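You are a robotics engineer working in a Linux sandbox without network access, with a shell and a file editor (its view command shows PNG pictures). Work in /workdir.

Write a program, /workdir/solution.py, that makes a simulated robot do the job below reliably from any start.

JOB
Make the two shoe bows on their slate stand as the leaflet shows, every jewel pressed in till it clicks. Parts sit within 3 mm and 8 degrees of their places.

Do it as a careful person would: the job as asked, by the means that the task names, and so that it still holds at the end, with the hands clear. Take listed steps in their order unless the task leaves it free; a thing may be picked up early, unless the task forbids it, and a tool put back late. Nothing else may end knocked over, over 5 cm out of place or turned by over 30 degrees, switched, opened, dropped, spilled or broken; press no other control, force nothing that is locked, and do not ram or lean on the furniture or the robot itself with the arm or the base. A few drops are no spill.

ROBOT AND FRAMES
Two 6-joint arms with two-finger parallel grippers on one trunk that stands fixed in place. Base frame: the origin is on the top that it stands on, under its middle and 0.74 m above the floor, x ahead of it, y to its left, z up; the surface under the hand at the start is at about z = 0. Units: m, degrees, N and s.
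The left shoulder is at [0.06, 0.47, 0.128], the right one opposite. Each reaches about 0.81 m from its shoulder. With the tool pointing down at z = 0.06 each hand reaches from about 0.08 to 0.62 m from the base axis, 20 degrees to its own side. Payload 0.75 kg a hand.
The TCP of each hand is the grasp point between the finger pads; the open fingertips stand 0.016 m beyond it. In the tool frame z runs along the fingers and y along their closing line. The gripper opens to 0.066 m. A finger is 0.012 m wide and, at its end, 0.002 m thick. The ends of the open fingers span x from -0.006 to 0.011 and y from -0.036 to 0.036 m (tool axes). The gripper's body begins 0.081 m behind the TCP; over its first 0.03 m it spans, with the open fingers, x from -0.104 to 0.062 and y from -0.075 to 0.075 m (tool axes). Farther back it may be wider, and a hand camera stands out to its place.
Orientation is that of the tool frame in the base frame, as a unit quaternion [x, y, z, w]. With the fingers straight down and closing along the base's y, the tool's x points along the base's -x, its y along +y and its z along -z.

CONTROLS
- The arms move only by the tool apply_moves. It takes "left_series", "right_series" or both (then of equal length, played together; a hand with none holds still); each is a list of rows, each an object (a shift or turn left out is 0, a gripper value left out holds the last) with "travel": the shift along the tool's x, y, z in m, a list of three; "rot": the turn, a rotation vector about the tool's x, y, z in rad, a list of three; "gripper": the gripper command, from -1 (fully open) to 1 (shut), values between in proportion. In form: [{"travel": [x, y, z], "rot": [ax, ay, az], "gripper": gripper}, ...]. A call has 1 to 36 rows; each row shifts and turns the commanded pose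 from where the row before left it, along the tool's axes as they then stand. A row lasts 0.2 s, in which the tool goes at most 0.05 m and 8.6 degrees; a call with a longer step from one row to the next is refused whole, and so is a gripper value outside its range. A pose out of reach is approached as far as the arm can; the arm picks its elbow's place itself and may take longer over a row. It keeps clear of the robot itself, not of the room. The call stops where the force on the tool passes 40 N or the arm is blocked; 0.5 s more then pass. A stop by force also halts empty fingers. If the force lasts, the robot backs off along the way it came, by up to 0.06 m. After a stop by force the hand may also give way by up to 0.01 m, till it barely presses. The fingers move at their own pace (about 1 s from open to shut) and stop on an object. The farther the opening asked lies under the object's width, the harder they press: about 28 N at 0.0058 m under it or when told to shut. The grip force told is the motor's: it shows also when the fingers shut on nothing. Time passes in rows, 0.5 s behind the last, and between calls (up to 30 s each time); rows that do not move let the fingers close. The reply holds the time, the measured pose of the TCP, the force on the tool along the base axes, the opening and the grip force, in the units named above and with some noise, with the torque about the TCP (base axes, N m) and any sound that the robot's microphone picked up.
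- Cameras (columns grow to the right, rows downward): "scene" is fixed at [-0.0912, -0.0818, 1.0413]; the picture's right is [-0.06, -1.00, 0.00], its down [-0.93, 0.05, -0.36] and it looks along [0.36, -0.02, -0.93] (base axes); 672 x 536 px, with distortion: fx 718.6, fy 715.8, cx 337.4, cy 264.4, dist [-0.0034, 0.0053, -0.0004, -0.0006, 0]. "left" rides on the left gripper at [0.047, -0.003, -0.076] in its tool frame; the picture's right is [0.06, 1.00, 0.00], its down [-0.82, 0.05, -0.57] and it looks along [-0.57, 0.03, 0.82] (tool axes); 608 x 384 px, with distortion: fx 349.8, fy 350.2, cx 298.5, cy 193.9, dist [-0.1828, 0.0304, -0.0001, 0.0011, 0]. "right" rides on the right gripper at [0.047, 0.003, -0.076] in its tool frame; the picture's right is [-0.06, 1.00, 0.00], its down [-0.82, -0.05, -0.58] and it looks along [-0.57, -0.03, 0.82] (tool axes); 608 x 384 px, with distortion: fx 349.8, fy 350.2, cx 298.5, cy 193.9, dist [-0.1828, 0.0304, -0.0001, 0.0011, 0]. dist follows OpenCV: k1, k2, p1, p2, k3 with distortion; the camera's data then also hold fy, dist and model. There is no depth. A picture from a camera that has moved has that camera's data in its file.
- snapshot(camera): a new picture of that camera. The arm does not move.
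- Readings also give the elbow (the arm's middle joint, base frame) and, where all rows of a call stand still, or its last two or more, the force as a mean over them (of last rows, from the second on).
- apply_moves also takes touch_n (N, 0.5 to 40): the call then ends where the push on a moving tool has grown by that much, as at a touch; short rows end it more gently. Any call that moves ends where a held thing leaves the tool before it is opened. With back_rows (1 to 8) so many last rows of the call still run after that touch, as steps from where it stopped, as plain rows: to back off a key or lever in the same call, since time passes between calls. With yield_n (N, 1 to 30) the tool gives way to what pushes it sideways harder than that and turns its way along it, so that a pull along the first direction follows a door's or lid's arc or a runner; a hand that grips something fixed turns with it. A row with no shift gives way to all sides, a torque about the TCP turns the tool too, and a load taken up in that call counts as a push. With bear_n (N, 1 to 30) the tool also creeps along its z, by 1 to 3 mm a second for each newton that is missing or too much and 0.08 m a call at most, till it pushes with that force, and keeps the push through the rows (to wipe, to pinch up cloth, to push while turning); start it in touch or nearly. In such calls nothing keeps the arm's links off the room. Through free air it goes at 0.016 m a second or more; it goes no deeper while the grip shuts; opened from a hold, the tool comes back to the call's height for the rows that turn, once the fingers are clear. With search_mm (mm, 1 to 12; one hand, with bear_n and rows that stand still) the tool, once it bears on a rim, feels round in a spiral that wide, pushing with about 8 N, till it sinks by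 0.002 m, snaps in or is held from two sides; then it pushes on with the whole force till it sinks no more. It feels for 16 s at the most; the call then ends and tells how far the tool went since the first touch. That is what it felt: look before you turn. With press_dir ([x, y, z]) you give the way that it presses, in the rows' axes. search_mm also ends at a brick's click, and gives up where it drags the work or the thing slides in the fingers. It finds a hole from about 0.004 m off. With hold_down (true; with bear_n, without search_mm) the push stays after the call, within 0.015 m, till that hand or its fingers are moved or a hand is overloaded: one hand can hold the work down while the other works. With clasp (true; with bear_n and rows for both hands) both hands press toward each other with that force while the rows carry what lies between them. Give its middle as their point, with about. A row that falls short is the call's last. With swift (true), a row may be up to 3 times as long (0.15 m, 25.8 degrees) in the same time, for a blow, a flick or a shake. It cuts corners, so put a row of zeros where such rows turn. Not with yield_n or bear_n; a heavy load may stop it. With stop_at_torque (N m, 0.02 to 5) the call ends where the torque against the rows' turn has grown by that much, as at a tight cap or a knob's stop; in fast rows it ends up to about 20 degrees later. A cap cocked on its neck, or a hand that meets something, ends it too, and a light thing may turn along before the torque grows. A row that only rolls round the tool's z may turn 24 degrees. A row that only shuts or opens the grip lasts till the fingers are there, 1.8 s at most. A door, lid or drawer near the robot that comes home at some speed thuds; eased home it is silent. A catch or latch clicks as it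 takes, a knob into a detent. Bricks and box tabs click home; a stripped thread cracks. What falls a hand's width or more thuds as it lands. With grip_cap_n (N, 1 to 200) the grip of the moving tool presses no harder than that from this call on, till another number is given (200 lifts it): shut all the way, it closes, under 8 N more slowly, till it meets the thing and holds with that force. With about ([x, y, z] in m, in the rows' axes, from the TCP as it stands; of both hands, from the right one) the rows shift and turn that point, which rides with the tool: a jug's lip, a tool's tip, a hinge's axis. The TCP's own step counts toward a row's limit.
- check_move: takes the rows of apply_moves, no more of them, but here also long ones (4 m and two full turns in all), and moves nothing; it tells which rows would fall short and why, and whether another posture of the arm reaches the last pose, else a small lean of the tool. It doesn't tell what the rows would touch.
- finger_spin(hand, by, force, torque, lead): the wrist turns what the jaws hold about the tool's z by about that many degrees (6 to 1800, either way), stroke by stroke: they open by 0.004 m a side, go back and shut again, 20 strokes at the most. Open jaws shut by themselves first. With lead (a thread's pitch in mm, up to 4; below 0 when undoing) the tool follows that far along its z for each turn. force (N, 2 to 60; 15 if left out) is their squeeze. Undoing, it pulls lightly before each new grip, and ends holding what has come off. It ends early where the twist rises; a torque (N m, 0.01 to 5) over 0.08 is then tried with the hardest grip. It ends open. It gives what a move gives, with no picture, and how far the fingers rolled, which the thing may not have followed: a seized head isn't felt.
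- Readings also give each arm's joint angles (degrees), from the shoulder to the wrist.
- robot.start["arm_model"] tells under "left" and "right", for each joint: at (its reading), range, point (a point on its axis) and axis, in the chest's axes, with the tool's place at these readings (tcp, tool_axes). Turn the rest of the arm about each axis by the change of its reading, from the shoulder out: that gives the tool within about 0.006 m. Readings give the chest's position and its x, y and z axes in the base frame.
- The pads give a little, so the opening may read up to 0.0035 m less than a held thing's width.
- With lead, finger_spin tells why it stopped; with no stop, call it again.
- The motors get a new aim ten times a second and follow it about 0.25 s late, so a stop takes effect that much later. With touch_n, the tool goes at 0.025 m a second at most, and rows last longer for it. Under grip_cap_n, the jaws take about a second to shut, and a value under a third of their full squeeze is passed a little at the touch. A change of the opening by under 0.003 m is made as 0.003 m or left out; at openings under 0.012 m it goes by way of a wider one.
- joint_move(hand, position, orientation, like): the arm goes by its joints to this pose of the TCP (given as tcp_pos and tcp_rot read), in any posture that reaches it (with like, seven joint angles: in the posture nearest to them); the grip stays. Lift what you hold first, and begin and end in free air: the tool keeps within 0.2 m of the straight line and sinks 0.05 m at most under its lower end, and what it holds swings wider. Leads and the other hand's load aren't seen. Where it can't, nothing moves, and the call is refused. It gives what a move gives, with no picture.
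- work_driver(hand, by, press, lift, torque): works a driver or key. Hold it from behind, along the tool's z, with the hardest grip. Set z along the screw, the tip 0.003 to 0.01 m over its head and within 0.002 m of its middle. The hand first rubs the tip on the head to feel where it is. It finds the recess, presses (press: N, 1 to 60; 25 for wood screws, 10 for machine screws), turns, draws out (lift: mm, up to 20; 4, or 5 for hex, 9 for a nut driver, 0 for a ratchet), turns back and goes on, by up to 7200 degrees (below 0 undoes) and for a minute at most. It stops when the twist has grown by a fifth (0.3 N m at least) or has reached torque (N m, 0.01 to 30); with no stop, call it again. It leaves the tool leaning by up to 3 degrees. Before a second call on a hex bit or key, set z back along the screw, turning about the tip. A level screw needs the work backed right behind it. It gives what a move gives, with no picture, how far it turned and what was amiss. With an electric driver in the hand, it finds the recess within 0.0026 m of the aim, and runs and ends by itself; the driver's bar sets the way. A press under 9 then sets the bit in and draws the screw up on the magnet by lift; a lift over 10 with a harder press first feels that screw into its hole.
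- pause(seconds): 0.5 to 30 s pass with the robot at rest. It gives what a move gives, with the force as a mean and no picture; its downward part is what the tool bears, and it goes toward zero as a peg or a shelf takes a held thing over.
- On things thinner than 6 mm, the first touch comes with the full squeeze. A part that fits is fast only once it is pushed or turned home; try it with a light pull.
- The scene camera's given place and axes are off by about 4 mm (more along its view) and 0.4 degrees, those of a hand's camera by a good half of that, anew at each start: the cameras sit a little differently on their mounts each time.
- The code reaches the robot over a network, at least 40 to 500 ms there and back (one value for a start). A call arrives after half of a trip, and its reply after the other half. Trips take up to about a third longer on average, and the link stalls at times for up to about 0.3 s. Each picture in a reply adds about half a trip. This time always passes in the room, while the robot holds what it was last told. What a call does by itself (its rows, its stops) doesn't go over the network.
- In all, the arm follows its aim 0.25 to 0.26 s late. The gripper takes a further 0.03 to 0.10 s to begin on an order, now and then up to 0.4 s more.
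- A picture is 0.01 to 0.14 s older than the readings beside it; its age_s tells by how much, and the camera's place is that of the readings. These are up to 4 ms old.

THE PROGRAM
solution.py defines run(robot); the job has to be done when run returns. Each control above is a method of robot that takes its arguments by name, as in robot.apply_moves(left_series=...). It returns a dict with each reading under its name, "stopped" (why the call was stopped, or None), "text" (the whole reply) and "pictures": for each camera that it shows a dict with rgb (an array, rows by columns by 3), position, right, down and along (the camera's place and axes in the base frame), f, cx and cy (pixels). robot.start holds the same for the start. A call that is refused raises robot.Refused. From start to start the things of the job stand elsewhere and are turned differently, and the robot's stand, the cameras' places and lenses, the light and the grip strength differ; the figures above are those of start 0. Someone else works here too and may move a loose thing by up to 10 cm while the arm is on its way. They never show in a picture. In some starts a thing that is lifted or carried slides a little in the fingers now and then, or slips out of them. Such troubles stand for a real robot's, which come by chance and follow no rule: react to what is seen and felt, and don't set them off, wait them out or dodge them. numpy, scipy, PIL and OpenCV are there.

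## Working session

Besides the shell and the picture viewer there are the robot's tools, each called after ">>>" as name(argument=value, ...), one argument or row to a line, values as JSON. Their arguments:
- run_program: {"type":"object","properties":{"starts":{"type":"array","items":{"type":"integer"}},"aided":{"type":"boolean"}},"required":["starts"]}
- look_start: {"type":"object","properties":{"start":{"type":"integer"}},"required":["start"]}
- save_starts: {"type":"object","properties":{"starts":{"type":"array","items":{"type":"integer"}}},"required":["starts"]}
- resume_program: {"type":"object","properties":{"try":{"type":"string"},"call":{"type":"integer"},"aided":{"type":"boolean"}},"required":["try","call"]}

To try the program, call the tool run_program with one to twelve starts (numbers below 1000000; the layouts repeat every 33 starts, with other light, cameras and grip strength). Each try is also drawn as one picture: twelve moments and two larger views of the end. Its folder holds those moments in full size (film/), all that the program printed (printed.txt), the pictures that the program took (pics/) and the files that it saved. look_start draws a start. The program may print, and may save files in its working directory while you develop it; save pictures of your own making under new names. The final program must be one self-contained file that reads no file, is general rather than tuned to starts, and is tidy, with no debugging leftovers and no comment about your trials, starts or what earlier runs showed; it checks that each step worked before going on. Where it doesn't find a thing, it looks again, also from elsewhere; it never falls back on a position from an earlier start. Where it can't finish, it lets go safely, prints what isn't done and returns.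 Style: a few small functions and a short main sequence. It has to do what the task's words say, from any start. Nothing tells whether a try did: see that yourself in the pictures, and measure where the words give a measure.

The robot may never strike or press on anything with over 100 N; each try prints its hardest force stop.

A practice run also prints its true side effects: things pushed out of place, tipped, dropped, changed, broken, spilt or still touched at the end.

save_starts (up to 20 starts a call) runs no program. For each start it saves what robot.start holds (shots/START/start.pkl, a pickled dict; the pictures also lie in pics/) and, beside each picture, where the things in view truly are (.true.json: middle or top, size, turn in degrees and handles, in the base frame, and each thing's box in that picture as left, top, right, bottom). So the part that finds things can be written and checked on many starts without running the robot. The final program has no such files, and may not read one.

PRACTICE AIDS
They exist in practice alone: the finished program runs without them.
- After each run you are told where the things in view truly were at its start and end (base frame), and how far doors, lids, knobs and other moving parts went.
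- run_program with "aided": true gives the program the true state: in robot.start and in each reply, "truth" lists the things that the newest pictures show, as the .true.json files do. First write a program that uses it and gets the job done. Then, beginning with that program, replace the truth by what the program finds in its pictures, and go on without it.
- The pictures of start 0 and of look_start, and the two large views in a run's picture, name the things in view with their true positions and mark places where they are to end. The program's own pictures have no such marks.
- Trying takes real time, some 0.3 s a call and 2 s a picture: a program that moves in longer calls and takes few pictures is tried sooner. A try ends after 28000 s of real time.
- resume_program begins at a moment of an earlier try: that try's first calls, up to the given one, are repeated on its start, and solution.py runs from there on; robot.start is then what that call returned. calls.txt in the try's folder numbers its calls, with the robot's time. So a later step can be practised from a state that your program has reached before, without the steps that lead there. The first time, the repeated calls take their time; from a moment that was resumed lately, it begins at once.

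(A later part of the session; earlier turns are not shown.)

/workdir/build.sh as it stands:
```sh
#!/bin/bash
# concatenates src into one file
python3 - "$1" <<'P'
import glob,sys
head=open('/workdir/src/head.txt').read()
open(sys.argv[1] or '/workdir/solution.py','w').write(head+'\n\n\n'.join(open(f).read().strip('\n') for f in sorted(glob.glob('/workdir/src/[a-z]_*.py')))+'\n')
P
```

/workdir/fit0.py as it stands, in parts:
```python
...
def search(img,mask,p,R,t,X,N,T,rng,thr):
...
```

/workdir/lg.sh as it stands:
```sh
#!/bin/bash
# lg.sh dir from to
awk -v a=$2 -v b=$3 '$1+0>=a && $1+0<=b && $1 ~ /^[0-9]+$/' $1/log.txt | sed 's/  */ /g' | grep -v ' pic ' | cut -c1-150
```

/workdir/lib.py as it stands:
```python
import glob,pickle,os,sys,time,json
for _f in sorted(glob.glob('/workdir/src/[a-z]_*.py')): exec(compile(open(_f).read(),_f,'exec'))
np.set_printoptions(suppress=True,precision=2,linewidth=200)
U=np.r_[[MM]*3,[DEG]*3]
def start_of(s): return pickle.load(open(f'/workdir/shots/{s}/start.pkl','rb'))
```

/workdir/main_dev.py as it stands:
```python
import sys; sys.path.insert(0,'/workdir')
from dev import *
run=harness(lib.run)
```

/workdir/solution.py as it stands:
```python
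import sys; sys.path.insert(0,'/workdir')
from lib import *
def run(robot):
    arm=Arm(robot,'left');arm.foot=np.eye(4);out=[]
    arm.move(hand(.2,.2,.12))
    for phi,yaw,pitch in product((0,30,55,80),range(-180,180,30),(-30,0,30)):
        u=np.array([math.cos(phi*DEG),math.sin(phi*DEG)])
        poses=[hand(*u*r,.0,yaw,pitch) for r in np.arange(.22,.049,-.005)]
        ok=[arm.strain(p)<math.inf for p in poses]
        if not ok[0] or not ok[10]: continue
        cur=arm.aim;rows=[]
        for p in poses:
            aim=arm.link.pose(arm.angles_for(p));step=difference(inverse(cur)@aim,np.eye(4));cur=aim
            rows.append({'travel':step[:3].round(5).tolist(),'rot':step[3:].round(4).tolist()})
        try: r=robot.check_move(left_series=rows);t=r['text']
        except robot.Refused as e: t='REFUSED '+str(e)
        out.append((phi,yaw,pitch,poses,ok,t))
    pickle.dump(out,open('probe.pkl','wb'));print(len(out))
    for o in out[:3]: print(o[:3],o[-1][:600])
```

```bash
cd /workdir && ./lg.sh runs/025_start105 415 445; echo; ./lg.sh runs/025_start107 540 680 | grep -v "swoop\|sink\|lift:" 
```

```text
422 SLATE [0.1 -0.5 0.0 y-0.0 t0.0]
422 follow red bow True sh0.91/155 d [-0.23 0.41 1.61 0.43 -0.34 0.1 ] [18.2 83.1 32.6 y-89.4 t0.6] T[19 83 37] y-89 t0
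422 follow red bow True sh0.81/157 d [-0.33 -0.02 1.78 -0.3 -0.23 -0.02] [18.5 82.7 32.8 y-89.4 t0.4] T[19 83 37] y-89 t0
422 follow blue bow True sh0.91/155 d [ 0.09 -0.89 0.01 -0.22 -0.57 -0.62] [18.3 -84.6 31.0 y-90.0 t0.6] T[19 83 37] y-89 t0
422 follow blue bow True sh0.83/231 d [-0.67 1.35 1.62 0.62 -0.52 0.4 ] [17.6 -83.3 32.6 y-89.6 t0.8] T[19 83 37] y-89 t0
422 strange [ 2 28 42] [-26 -52 33] [-26 52 35] [ 48 -46 25] [ 46 -114 25] [ 52 -134 24]
422 tipped? [ 2. 28. 47.] -1.78 yellow jewel [0.2 25.2 40.9 y-121.1 t164.6] T[19 57 48] y135 t0
422 tipped? [-26. -52. 37.64] 0.49 yellow jewel [-20.7 -55.1 28.8 y-93.7 t52.1] T[ 90 -92 18] y-73 t0
422 tipped? [-26. 52. 40.25] -0.05 yellow jewel [-14.3 58.6 26.1 y137.5 t31.3] T[19 57 48] y135 t0
422 tipped? [ 48. -46. 29.78] -0.88 yellow jewel [49.0 -58.3 34.8 y-28.2 t123.1] T[ 90 -92 18] y-73 t0
422 tipped? [ 46. -114. 30.02] 0.15 yellow jewel [58.5 -103.4 33.2 y-33.2 t108.6] T[ 90 -92 18] y-73 t0
422 tipped? [ 52. -134. 29.08] -2.04 yellow jewel [52.9 -117.8 28.9 y18.7 t121.3] T[ 90 -92 18] y-73 t0
422 tipped? [218. -12. 14.82] 1.18 yellow jewel [216.5 -14.2 15.2 y-178.0 t142.0] T[221 -14 9] y-42 t139
429 tipped? [220.83 -14. 9.7 ] 1.29 yellow jewel [216.2 -14.3 14.8 y163.9 t138.0] T[221 -14 9] y-42 t139
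429 STOCK 11s missing [] 
429 MOVE green jewel [149.5 -117.5 10.0 y0.0 t0.0] right final [18.0 -109.6 40.0 y90.0 t0.0] lean 0 -> 0 grip [-0. 0. 6.5] 0.4s
430 swoop [-0.02 -0.04 -1.06 0.09 -0.19 0.23] el52
431 follow green jewel False sc0.24 d [0. 0. 0. 0. 0. 0.] [149.5 -117.5 10.0 y135.0 t0.0] T[ 156 -115 17] y108 t90
432 grip 29.0 -> 28.6 [ 148.91 -117.98 39.32] F [-2.3 -2.3 0.7]
433 swoop [ 1.09 0.99 -0.19 0.07 0.06 -0.05] el52
434 swoop [ 0.16 -0.52 0.91 -0.02 -0.16 0.31] el53
435 sink 14.9 [ 150.38 -117.61 19.9 ] F [0.2 1.4 1.5]
436 sink 2.2 [ 150.03 -117.8 16.48] F [-0.1 0.3 1.3]
437 grip 0.0 -> 15.0 [ 149.92 -118.22 15.37] F [-1.1 -0.2 2.9]
438 lift: moved [-1.56 -1.76 17.47]
438 picked; tips in part [-0.8 0. 5.37]
438 carry at 40 max 96
439 swoop [ 0.76 -1.64 0.83 -0.03 -0.24 -0.13] el76
440 crown False d [ 1.8 -0.2 0. ] [18.5 -113.5 59.5 y89.8 t0.2] T[ 18 -119 66] y84 t91
440 TROUBLE the green jewel does not show in the fingers
441 lift: moved [-0.61 -1.13 27.72]
441 carry at 55 max 93
442 swoop [-1.51 1.21 -0.18 -0.22 0.16 -0. ] el54
443 sink 7.8 [ 138.87 -116.66 15.88] F [0.8 1.1 1.2]
444 grip 66.0 -> 65.7 [ 138.45 -117.06 12.68] F [2.1 0.9 1.1]
445 lift: moved [-1.25 -1.03 31.04]

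540 HOVER right [16.2 -108.3 77.7 y-89.9 t179.9]
541 follow blue bow True sh0.90/173 d [-0.14 -0.31 0.6 0.24 -0.08 0.02] [18.2 -82.7 31.6 y-89.8 t0.3] T[ 18 -82 37] y-90 t0
541 place [18.3 -108.6 40.0 y-89.9 t0.0] MISS 
541 follow green jewel True sc1.58 d [-0.33 1.33 0. 0. 0. 0. ] [18.0 -107.2 40.0 y-89.9 t0.0] T[ 18 -108 49] y43 t0
542 grip 0.0 -> 0.0 [ 16.83 -109.42 75.86] F [0.6 0.7 0.9]
546 touch: moved [ 0.97 1.05 -4.31] [0.2 0.8 9.8]
551 press 32 peak [-1.3 0.9 17.4] -> [ 18.44 -107.44 56.22] [-1.2 -0.1 8.7] snaps 1
552 grip 0.0 -> 0.0 [ 18.44 -107.44 56.22] F [-0.9 -0.2 6.6]
553 TOPPRESS 1
553 confirm True T[ 18 -109 48] y43 t0
553 MOVE green jewel [171.3 -52.5 10.0 y0.0 t0.0] right final [18.1 -56.6 40.0 y90.1 t0.0] lean 0 -> 0 grip [-0. 0. 6.5] 0.4s
555 follow green jewel True sc1.67 d [-0.33 -0.33 0. 0. 0. 0. ] [171.0 -52.8 10.0 y135.0 t0.0] T[171 -53 18] y-25 t0
556 grip 29.0 -> 28.6 [170.64 -52.78 38.58] F [-1.3 -1.3 -0.2]
559 grip 0.0 -> 12.6 [171.68 -55.12 10.95] F [2.5 2.5 0.7]
560 picked; tips in part [-2.1 0. 0.95]
560 carry at 40 max 92
562 crown True d [0.3 0.2 0. ] [18.0 -57.9 58.9 y90.7 t0.5] T[ 18 -58 67] y-70 t1
562 follow blue bow True sh0.73/33 d [-0.06 -0.66 0.06 0.37 -0.3 0.11] [18.1 -83.2 31.1 y-89.7 t0.5] T[ 18 -83 37] y-90 t0
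562 place [17.9 -57.2 40.0 y-89.9 t0.0] MISS [ 0.01 -0.74 18.86]
567 touch: moved [ 0.51 0.41 -4.01] [ 0. -0.5 10.5]
567 REST dz 0.6
568 crown True d [ 0.3 -0. 0. ] [23.6 -57.3 43.1 y90.0 t0.3] T[ 23 -57 51] y-71 t1
568 follow blue bow True sh0.97/30 d [ 0.58 0.29 0.17 0.21 -0.07 0.6 ] [18.7 -82.9 31.2 y-89.1 t0.2] T[ 18 -83 37] y-90 t0
568 place [18.2 -56.8 40.0 y-89.9 t0.0] MISS [ 5.36 -0.43 3.13]
572 crown True d [-0.15 0. 0. ] [18.7 -57.1 45.7 y90.4 t0.3] T[ 19 -57 54] y-77 t0
572 follow blue bow True sh0.91/30 d [ 0.78 -0.11 0.05 0.21 -0.1 0.98] [19.4 -82.9 31.1 y-88.1 t0.2] T[ 18 -83 37] y-90 t0
572 place [18.6 -56.9 40.0 y-89.9 t0.0] MISS [ 0.11 -0.13 5.65]
575 touch: moved [ 0.4 0.08 -3.14] [-0.5 -0.7 10.8]
576 crown True d [0.3 0.2 0. ] [19.3 -57.0 42.5 y90.4 t0.2] T[ 19 -56 51] y-77 t0
576 follow blue bow True sh0.82/23 d [ 0.57 0.66 -0.2 0.25 -0.21 -1.93] [20.0 -82.2 30.8 y-90.0 t0.3] T[ 19 -82 37] y-91 t0
576 place [20.0 -56.3 40.0 y-89.9 t0.0] MISS [-0.68 -0.61 2.49]
584 press 24 peak [-1. -0.8 24.2] -> [ 19.14 -58.27 43. ] [-0.8 -2.3 9.4] snaps 0
584 snap_in False snaps 0 entered 0.4
589 touch: moved [ 0.23 0.68 -3.91] [-0.6 -0.2 7.1]
589 REST dz -0.1
590 crown True d [-0.3 0.2 0. ] [24.4 -55.3 43.0 y90.0 t0.2] T[ 24 -55 51] y-77 t1
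590 follow blue bow True sh0.97/32 d [-0.83 -0.5 0.33 0.38 0.1 -0.24] [19.1 -82.8 31.3 y-90.3 t0.4] T[ 18 -83 37] y-91 t0
590 place [19.3 -56.7 40.0 y-89.9 t0.0] MISS [5.14 1.37 2.98]
592 crown True d [0.15 0. 0. ] [19.4 -56.0 47.2 y90.0 t0.1] T[ 19 -56 55] y-77 t0
592 follow blue bow True sh0.81/26 d [ 0.72 0.09 0.11 0.16 -0.15 0.5 ] [19.8 -82.6 31.1 y-89.8 t0.2] T[ 18 -83 37] y-91 t0
592 place [19.7 -56.5 40.0 y-89.9 t0.0] MISS [-0.36 0.54 7.23]
594 touch: moved [-0.09 -0.63 -4.82] [-1.5 -1.2 10.6]
595 crown True d [0.15 0.2 0. ] [19.6 -56.4 42.6 y90.0 t0.1] T[ 19 -56 51] y-77 t0
595 follow blue bow True sh0.89/24 d [ 0.62 0.5 -0.05 0.34 -0.09 0.67] [20.4 -82.0 31.0 y-89.1 t0.4] T[ 19 -82 37] y-91 t0
595 place [20.0 -56.1 40.0 y-89.9 t0.0] MISS [-0.44 -0.32 2.6 ]
602 press 24 peak [-1.3 -0.4 25.5] -> [ 19.48 -57.77 42.89] [-1.8 -2.7 10.1] snaps 0
602 snap_in False snaps 0 entered 0.6
606 touch: moved [-0.01 -0.51 -3.9 ] [-0.1 -0.3 5.6]
606 REST dz 0.1
607 crown True d [-0.3 0.4 0. ] [24.5 -56.2 42.9 y90.0 t0.2] T[ 24 -56 51] y-77 t1
607 follow blue bow True sh0.93/28 d [-0.21 -0.43 0.23 0.15 -0.01 -0.33] [20.2 -82.5 31.2 y-89.4 t0.1] T[ 19 -82 37] y-91 t0
607 place [20.0 -56.4 40.0 y-89.9 t0.0] MISS [4.51 0.18 2.92]
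611 crown True d [0. 0.2 0. ] [19.8 -57.4 47.4 y90.1 t0.4] T[ 19 -57 55] y-77 t1
611 follow blue bow True sh0.86/25 d [ 0.34 0.2 0.1 0.25 -0.08 0.39] [20.6 -82.2 31.1 y-89.0 t0.3] T[ 19 -82 37] y-91 t0
611 place [20.1 -56.1 40.0 y-89.9 t0.0] MISS [-0.33 -1.29 7.43]
613 touch: moved [ 0.13 0.25 -4.83] [-0.7 0.4 12.1]
614 crown True d [0.15 0.2 0. ] [20.1 -57.0 42.6 y90.1 t0.5] T[ 20 -57 51] y-77 t1
614 follow blue bow True sh0.82/23 d [-0.12 -0.06 -0.2 0.26 -0.09 -0.66] [20.4 -82.2 30.8 y-89.7 t0.3] T[ 19 -82 37] y-91 t0
614 place [20.3 -56.3 40.0 y-89.9 t0.0] MISS [-0.17 -0.71 2.61]
622 press 24 peak [ 1.9 2.3 27.4] -> [ 19.84 -58.35 42.99] [-1.7 -2.7 8.3] snaps 0
622 snap_in False snaps 0 entered 0.4
627 touch: moved [ 0.14 0.23 -3.31] [0.4 0. 9.5]
627 REST dz -0.0
628 crown True d [-0.15 0.2 0. ] [25.4 -55.6 43.1 y90.2 t0.1] T[ 25 -55 51] y-77 t0
628 follow blue bow True sh0.91/31 d [-1.1 -0.16 0.13 0.23 -0.04 -1.75] [19.3 -82.5 31.1 y-91.5 t0.2] T[ 19 -83 37] y-92 t0
628 place [19.9 -56.4 40.0 y-89.9 t0.0] MISS [5.46 0.81 3.07]
630 crown True d [0.15 0. 0. ] [19.4 -55.1 47.8 y89.9 t0.2] T[ 19 -55 56] y-78 t0
630 follow blue bow True sh0.79/30 d [ 0.52 0.09 -0.02 0.44 -0.24 0.57] [19.8 -82.3 31.0 y-90.9 t0.5] T[ 19 -83 37] y-92 t0
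630 place [20.2 -56.3 40.0 y-89.9 t0.0] MISS [-0.79 1.23 7.77]
632 touch: moved [ 0.32 -1.22 -4.97] [-1.7 -2.4 10.9]
633 crown True d [0.15 0. 0. ] [19.8 -56.2 42.6 y89.9 t0.1] T[ 20 -56 51] y-78 t0
633 follow blue bow True sh0.78/21 d [ 0.64 0.34 0.14 0.25 -0.02 1.37] [20.4 -82.0 31.1 y-89.5 t0.2] T[ 19 -82 37] y-91 t0
633 place [20.2 -55.9 40.0 y-89.9 t0.0] MISS [-0.36 -0.25 2.65]
640 press 24 peak [-2.8 -1.8 24.8] -> [ 19.88 -57.33 43.19] [-3.6 -4.9 10.4] snaps 0
640 snap_in False snaps 0 entered 0.2
645 touch: moved [ 0.11 0.01 -4.01] [-1.6 -1. 10.1]
645 REST dz 0.0
646 crown True d [-0.3 0.4 0. ] [24.9 -55.2 42.9 y90.0 t0.3] T[ 25 -55 51] y-78 t0
646 follow blue bow True sh0.91/30 d [-0.59 0.04 -0.02 0.19 -0.03 -0.7 ] [19.8 -81.9 31.0 y-90.2 t0.2] T[ 19 -82 37] y-91 t0
646 place [19.9 -55.9 40.0 y-89.9 t0.0] MISS [5.02 0.71 2.85]
648 crown True d [0. 0.2 0. ] [21.0 -55.7 46.4 y90.2 t0.2] T[ 21 -55 54] y-77 t0
648 follow blue bow True sh0.86/30 d [ 0.45 -0.25 0.09 0.15 -0.13 0.48] [20.3 -82.1 31.1 y-89.7 t0.2] T[ 19 -82 37] y-91 t0
648 place [20.1 -56.1 40.0 y-89.9 t0.0] MISS [0.89 0.36 6.37]
650 touch: moved [-0.19 -0.33 -3.84] [-1.2 -1.8 12.1]
651 crown True d [0.15 0.2 0. ] [20.9 -56.0 42.7 y90.2 t0.2] T[ 21 -55 51] y-77 t0
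651 follow blue bow True sh0.85/23 d [ 0.27 0.05 0.11 0.28 -0.04 -1.37] [20.5 -82.0 31.1 y-91.1 t0.3] T[ 19 -82 37] y-92 t0
651 place [21.0 -56.0 40.0 y-89.9 t0.0] MISS [-0.08 -0.04 2.68]
657 press 24 peak [-0.5 -0.6 24.6] -> [ 20.67 -57.29 43.01] [-1.7 -3. 6.8] snaps 0
657 snap_in False snaps 0 entered 0.4
662 touch: moved [ 0.62 -0.49 -3.81] [-0.8 -0.5 11.4]
662 REST dz -0.0
663 crown True d [-0.15 0.4 0. ] [26.3 -55.9 42.9 y90.0 t0.3] T[ 26 -56 51] y-78 t0
663 follow blue bow True sh0.94/30 d [-0.67 0.35 0.11 0.14 0.1 -1. ] [19.8 -81.6 31.1 y-92.1 t0.2] T[ 19 -82 37] y-93 t0
663 place [20.8 -55.6 40.0 y-89.9 t0.0] MISS [ 5.47 -0.26 2.94]
665 crown True d [0. 0.2 0. ] [19.6 -56.0 47.6 y90.1 t0.3] T[ 20 -56 55] y-78 t0
665 follow blue bow True sh0.76/26 d [ 0.48 -0.41 0.22 0.21 -0.12 0.62] [20.3 -82.0 31.2 y-91.5 t0.2] T[ 19 -82 37] y-93 t0
665 place [21.0 -55.9 40.0 y-89.9 t0.0] MISS [-1.38 -0.08 7.59]
667 touch: moved [ 0.55 0.29 -5.19] [-0.2 -0.6 11.5]
668 crown True d [ 0.3 -0. 0. ] [20.1 -55.9 42.5 y90.0 t0.3] T[ 20 -55 51] y-78 t0
668 follow blue bow True sh0.79/22 d [ 0.66 0.35 -0.09 0.19 -0.02 2.27] [21.0 -81.6 30.9 y-89.2 t0.2] T[ 19 -82 37] y-91 t0
668 place [20.6 -55.6 40.0 y-89.9 t0.0] MISS [-0.55 -0.36 2.5 ]
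675 press 24 peak [ 1.2 0.7 24.5] -> [ 20. -57.06 42.91] [-1.9 -3.4 7.9] snaps 0
675 snap_in False snaps 0 entered 0.5
676 TROUBLE the green jewel does not go in
677 carry at 50 max 87
```

```bash
cd /workdir && ./lg.sh runs/025_start107 553 562; echo; grep -h "picked; tips" runs/02[345]_*/log.txt | wc -l; python3 - <<'E'
import glob,re
import numpy as np
rows=[]
for f in glob.glob('/workdir/runs/02[345]_*/log.txt'):
    mv=None
    for l in open(f):
        if ' MOVE ' in l:
            m=re.search(r'MOVE (\w+ ?\w*) \[.* (final|stage) .*grip \[([^\]]*)\]',l);mv=(m.group(1),m.group(2),np.array(m.group(3).split(),float))
        if 'picked; tips' in l:
            v=np.array(re.search(r'\[([^\]]*)\]',l).group(1).split(),float)
            rows.append((mv[0],mv[1],v-mv[2],v,f[14:27],l.split()[0]))
for k in ('tail','red bow','blue bow','knot jewel','green jewel','yellow jewel'):
    d=np.array([r[2] for r in rows if r[0]==k and r[1]=='final']);v=np.array([r[3] for r in rows if r[0]==k and r[1]=='final'])
    print(k,len(d),'dz pct',np.percentile(d[:,2],[0,2,10,50,90,98,100]).round(1),'z',np.percentile(v[:,2],[0,2,10,50,90,100]).round(1))
for r in rows:
    if abs(r[2][2])>2.5: print(r)
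E
```

```text
553 lift: moved [-0.68 -1.49 31.67]
553 TOPPRESS 1
553 confirm True T[ 18 -109 48] y43 t0
553 MOVE green jewel [171.3 -52.5 10.0 y0.0 t0.0] right final [18.1 -56.6 40.0 y90.1 t0.0] lean 0 -> 0 grip [-0. 0. 6.5] 0.4s
554 swoop [-0.91 0.26 -1.11 -0.05 0.55 -0.35] el40
555 follow green jewel True sc1.67 d [-0.33 -0.33 0. 0. 0. 0. ] [171.0 -52.8 10.0 y135.0 t0.0] T[171 -53 18] y-25 t0
556 grip 29.0 -> 28.6 [170.64 -52.78 38.58] F [-1.3 -1.3 -0.2]
557 swoop [ 0.66 -0.23 0.68 -0.22 0.12 -0.12] el41
558 sink 14.7 [172.37 -52.41 16.37] F [0.5 1.3 1.6]
559 grip 0.0 -> 12.6 [171.68 -55.12 10.95] F [2.5 2.5 0.7]
560 lift: moved [-0.74 -0.31 19.6 ]
560 picked; tips in part [-2.1 0. 0.95]
560 carry at 40 max 92
561 swoop [-0.4 -1.38 0.06 0.24 -0.4 0.65] el76
562 crown True d [0.3 0.2 0. ] [18.0 -57.9 58.9 y90.7 t0.5] T[ 18 -58 67] y-70 t1
562 follow blue bow True sh0.73/33 d [-0.06 -0.66 0.06 0.37 -0.3 0.11] [18.1 -83.2 31.1 y-89.7 t0.5] T[ 18 -83 37] y-90 t0
562 place [17.9 -57.2 40.0 y-89.9 t0.0] MISS [ 0.01 -0.74 18.86]

531
tail 64 dz pct [-0.7 -0.6 -0.3  0.5  1.1  1.4  1.5] z [1.8 1.9 2.4 3.2 4.5 6.2]
red bow 35 dz pct [-0.9 -0.8 -0.4  0.3  1.4  1.7  1.7] z [2.8 2.9 3.4 4.6 5.7 6.6]
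blue bow 33 dz pct [-1.1 -1.  -0.8  0.7  1.1  1.4  1.5] z [1.6 2.3 3.2 4.8 6.4 7.4]
knot jewel 62 dz pct [-3.  -2.3 -1.9 -0.2  1.   1.2  1.7] z [1.2 1.5 2.1 3.5 4.7 5.2]
green jewel 136 dz pct [-5.6 -2.5 -1.4  0.1  1.   1.3  1.5] z [1.  4.  5.1 6.6 7.5 8.6]
yellow jewel 127 dz pct [-2.9 -2.3 -1.7 -0.2  1.   1.6  1.6] z [3.6 4.2 4.8 6.3 7.6 8.4]
('knot jewel', 'final', array([ 0.  ,  0.36, -3.01]), array([0.  , 0.19, 3.47]), '025_start103/', '189')
('green jewel', 'final', array([-1.55,  0.  , -2.56]), array([-1.64,  0.  ,  3.94]), '024_start65/l', '289')
('yellow jewel', 'final', array([-0.71,  0.  , -2.92]), array([-0.88,  0.  ,  3.56]), '024_start45/l', '363')
('green jewel', 'final', array([-2.1 ,  0.  , -5.55]), array([-2.1 ,  0.  ,  0.95]), '025_start107/', '560')
('yellow jewel', 'final', array([-0.53,  0.  , -2.92]), array([-0.7 ,  0.  ,  3.56]), '025_start102/', '851')
('green jewel', 'stage', array([0.28, 0.  , 3.57]), array([-0.07,  0.  ,  9.42]), '023_start26/l', '348')
('green jewel', 'final', array([ 0.98,  0.  , -2.76]), array([0.98, 0.  , 3.74]), '025_start109/', '735')
```

```bash
cd /workdir && ./build.sh /tmp/final.py && python3 lint.py /tmp/final.py 1; cp main_dev.py solution.py
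```

```text
unused []
unused args slate_outline ['view']
unused args finger_outline ['eye']
unused args outline ['view']
unused args way ['self']
2036 lines; 0 over 100
```

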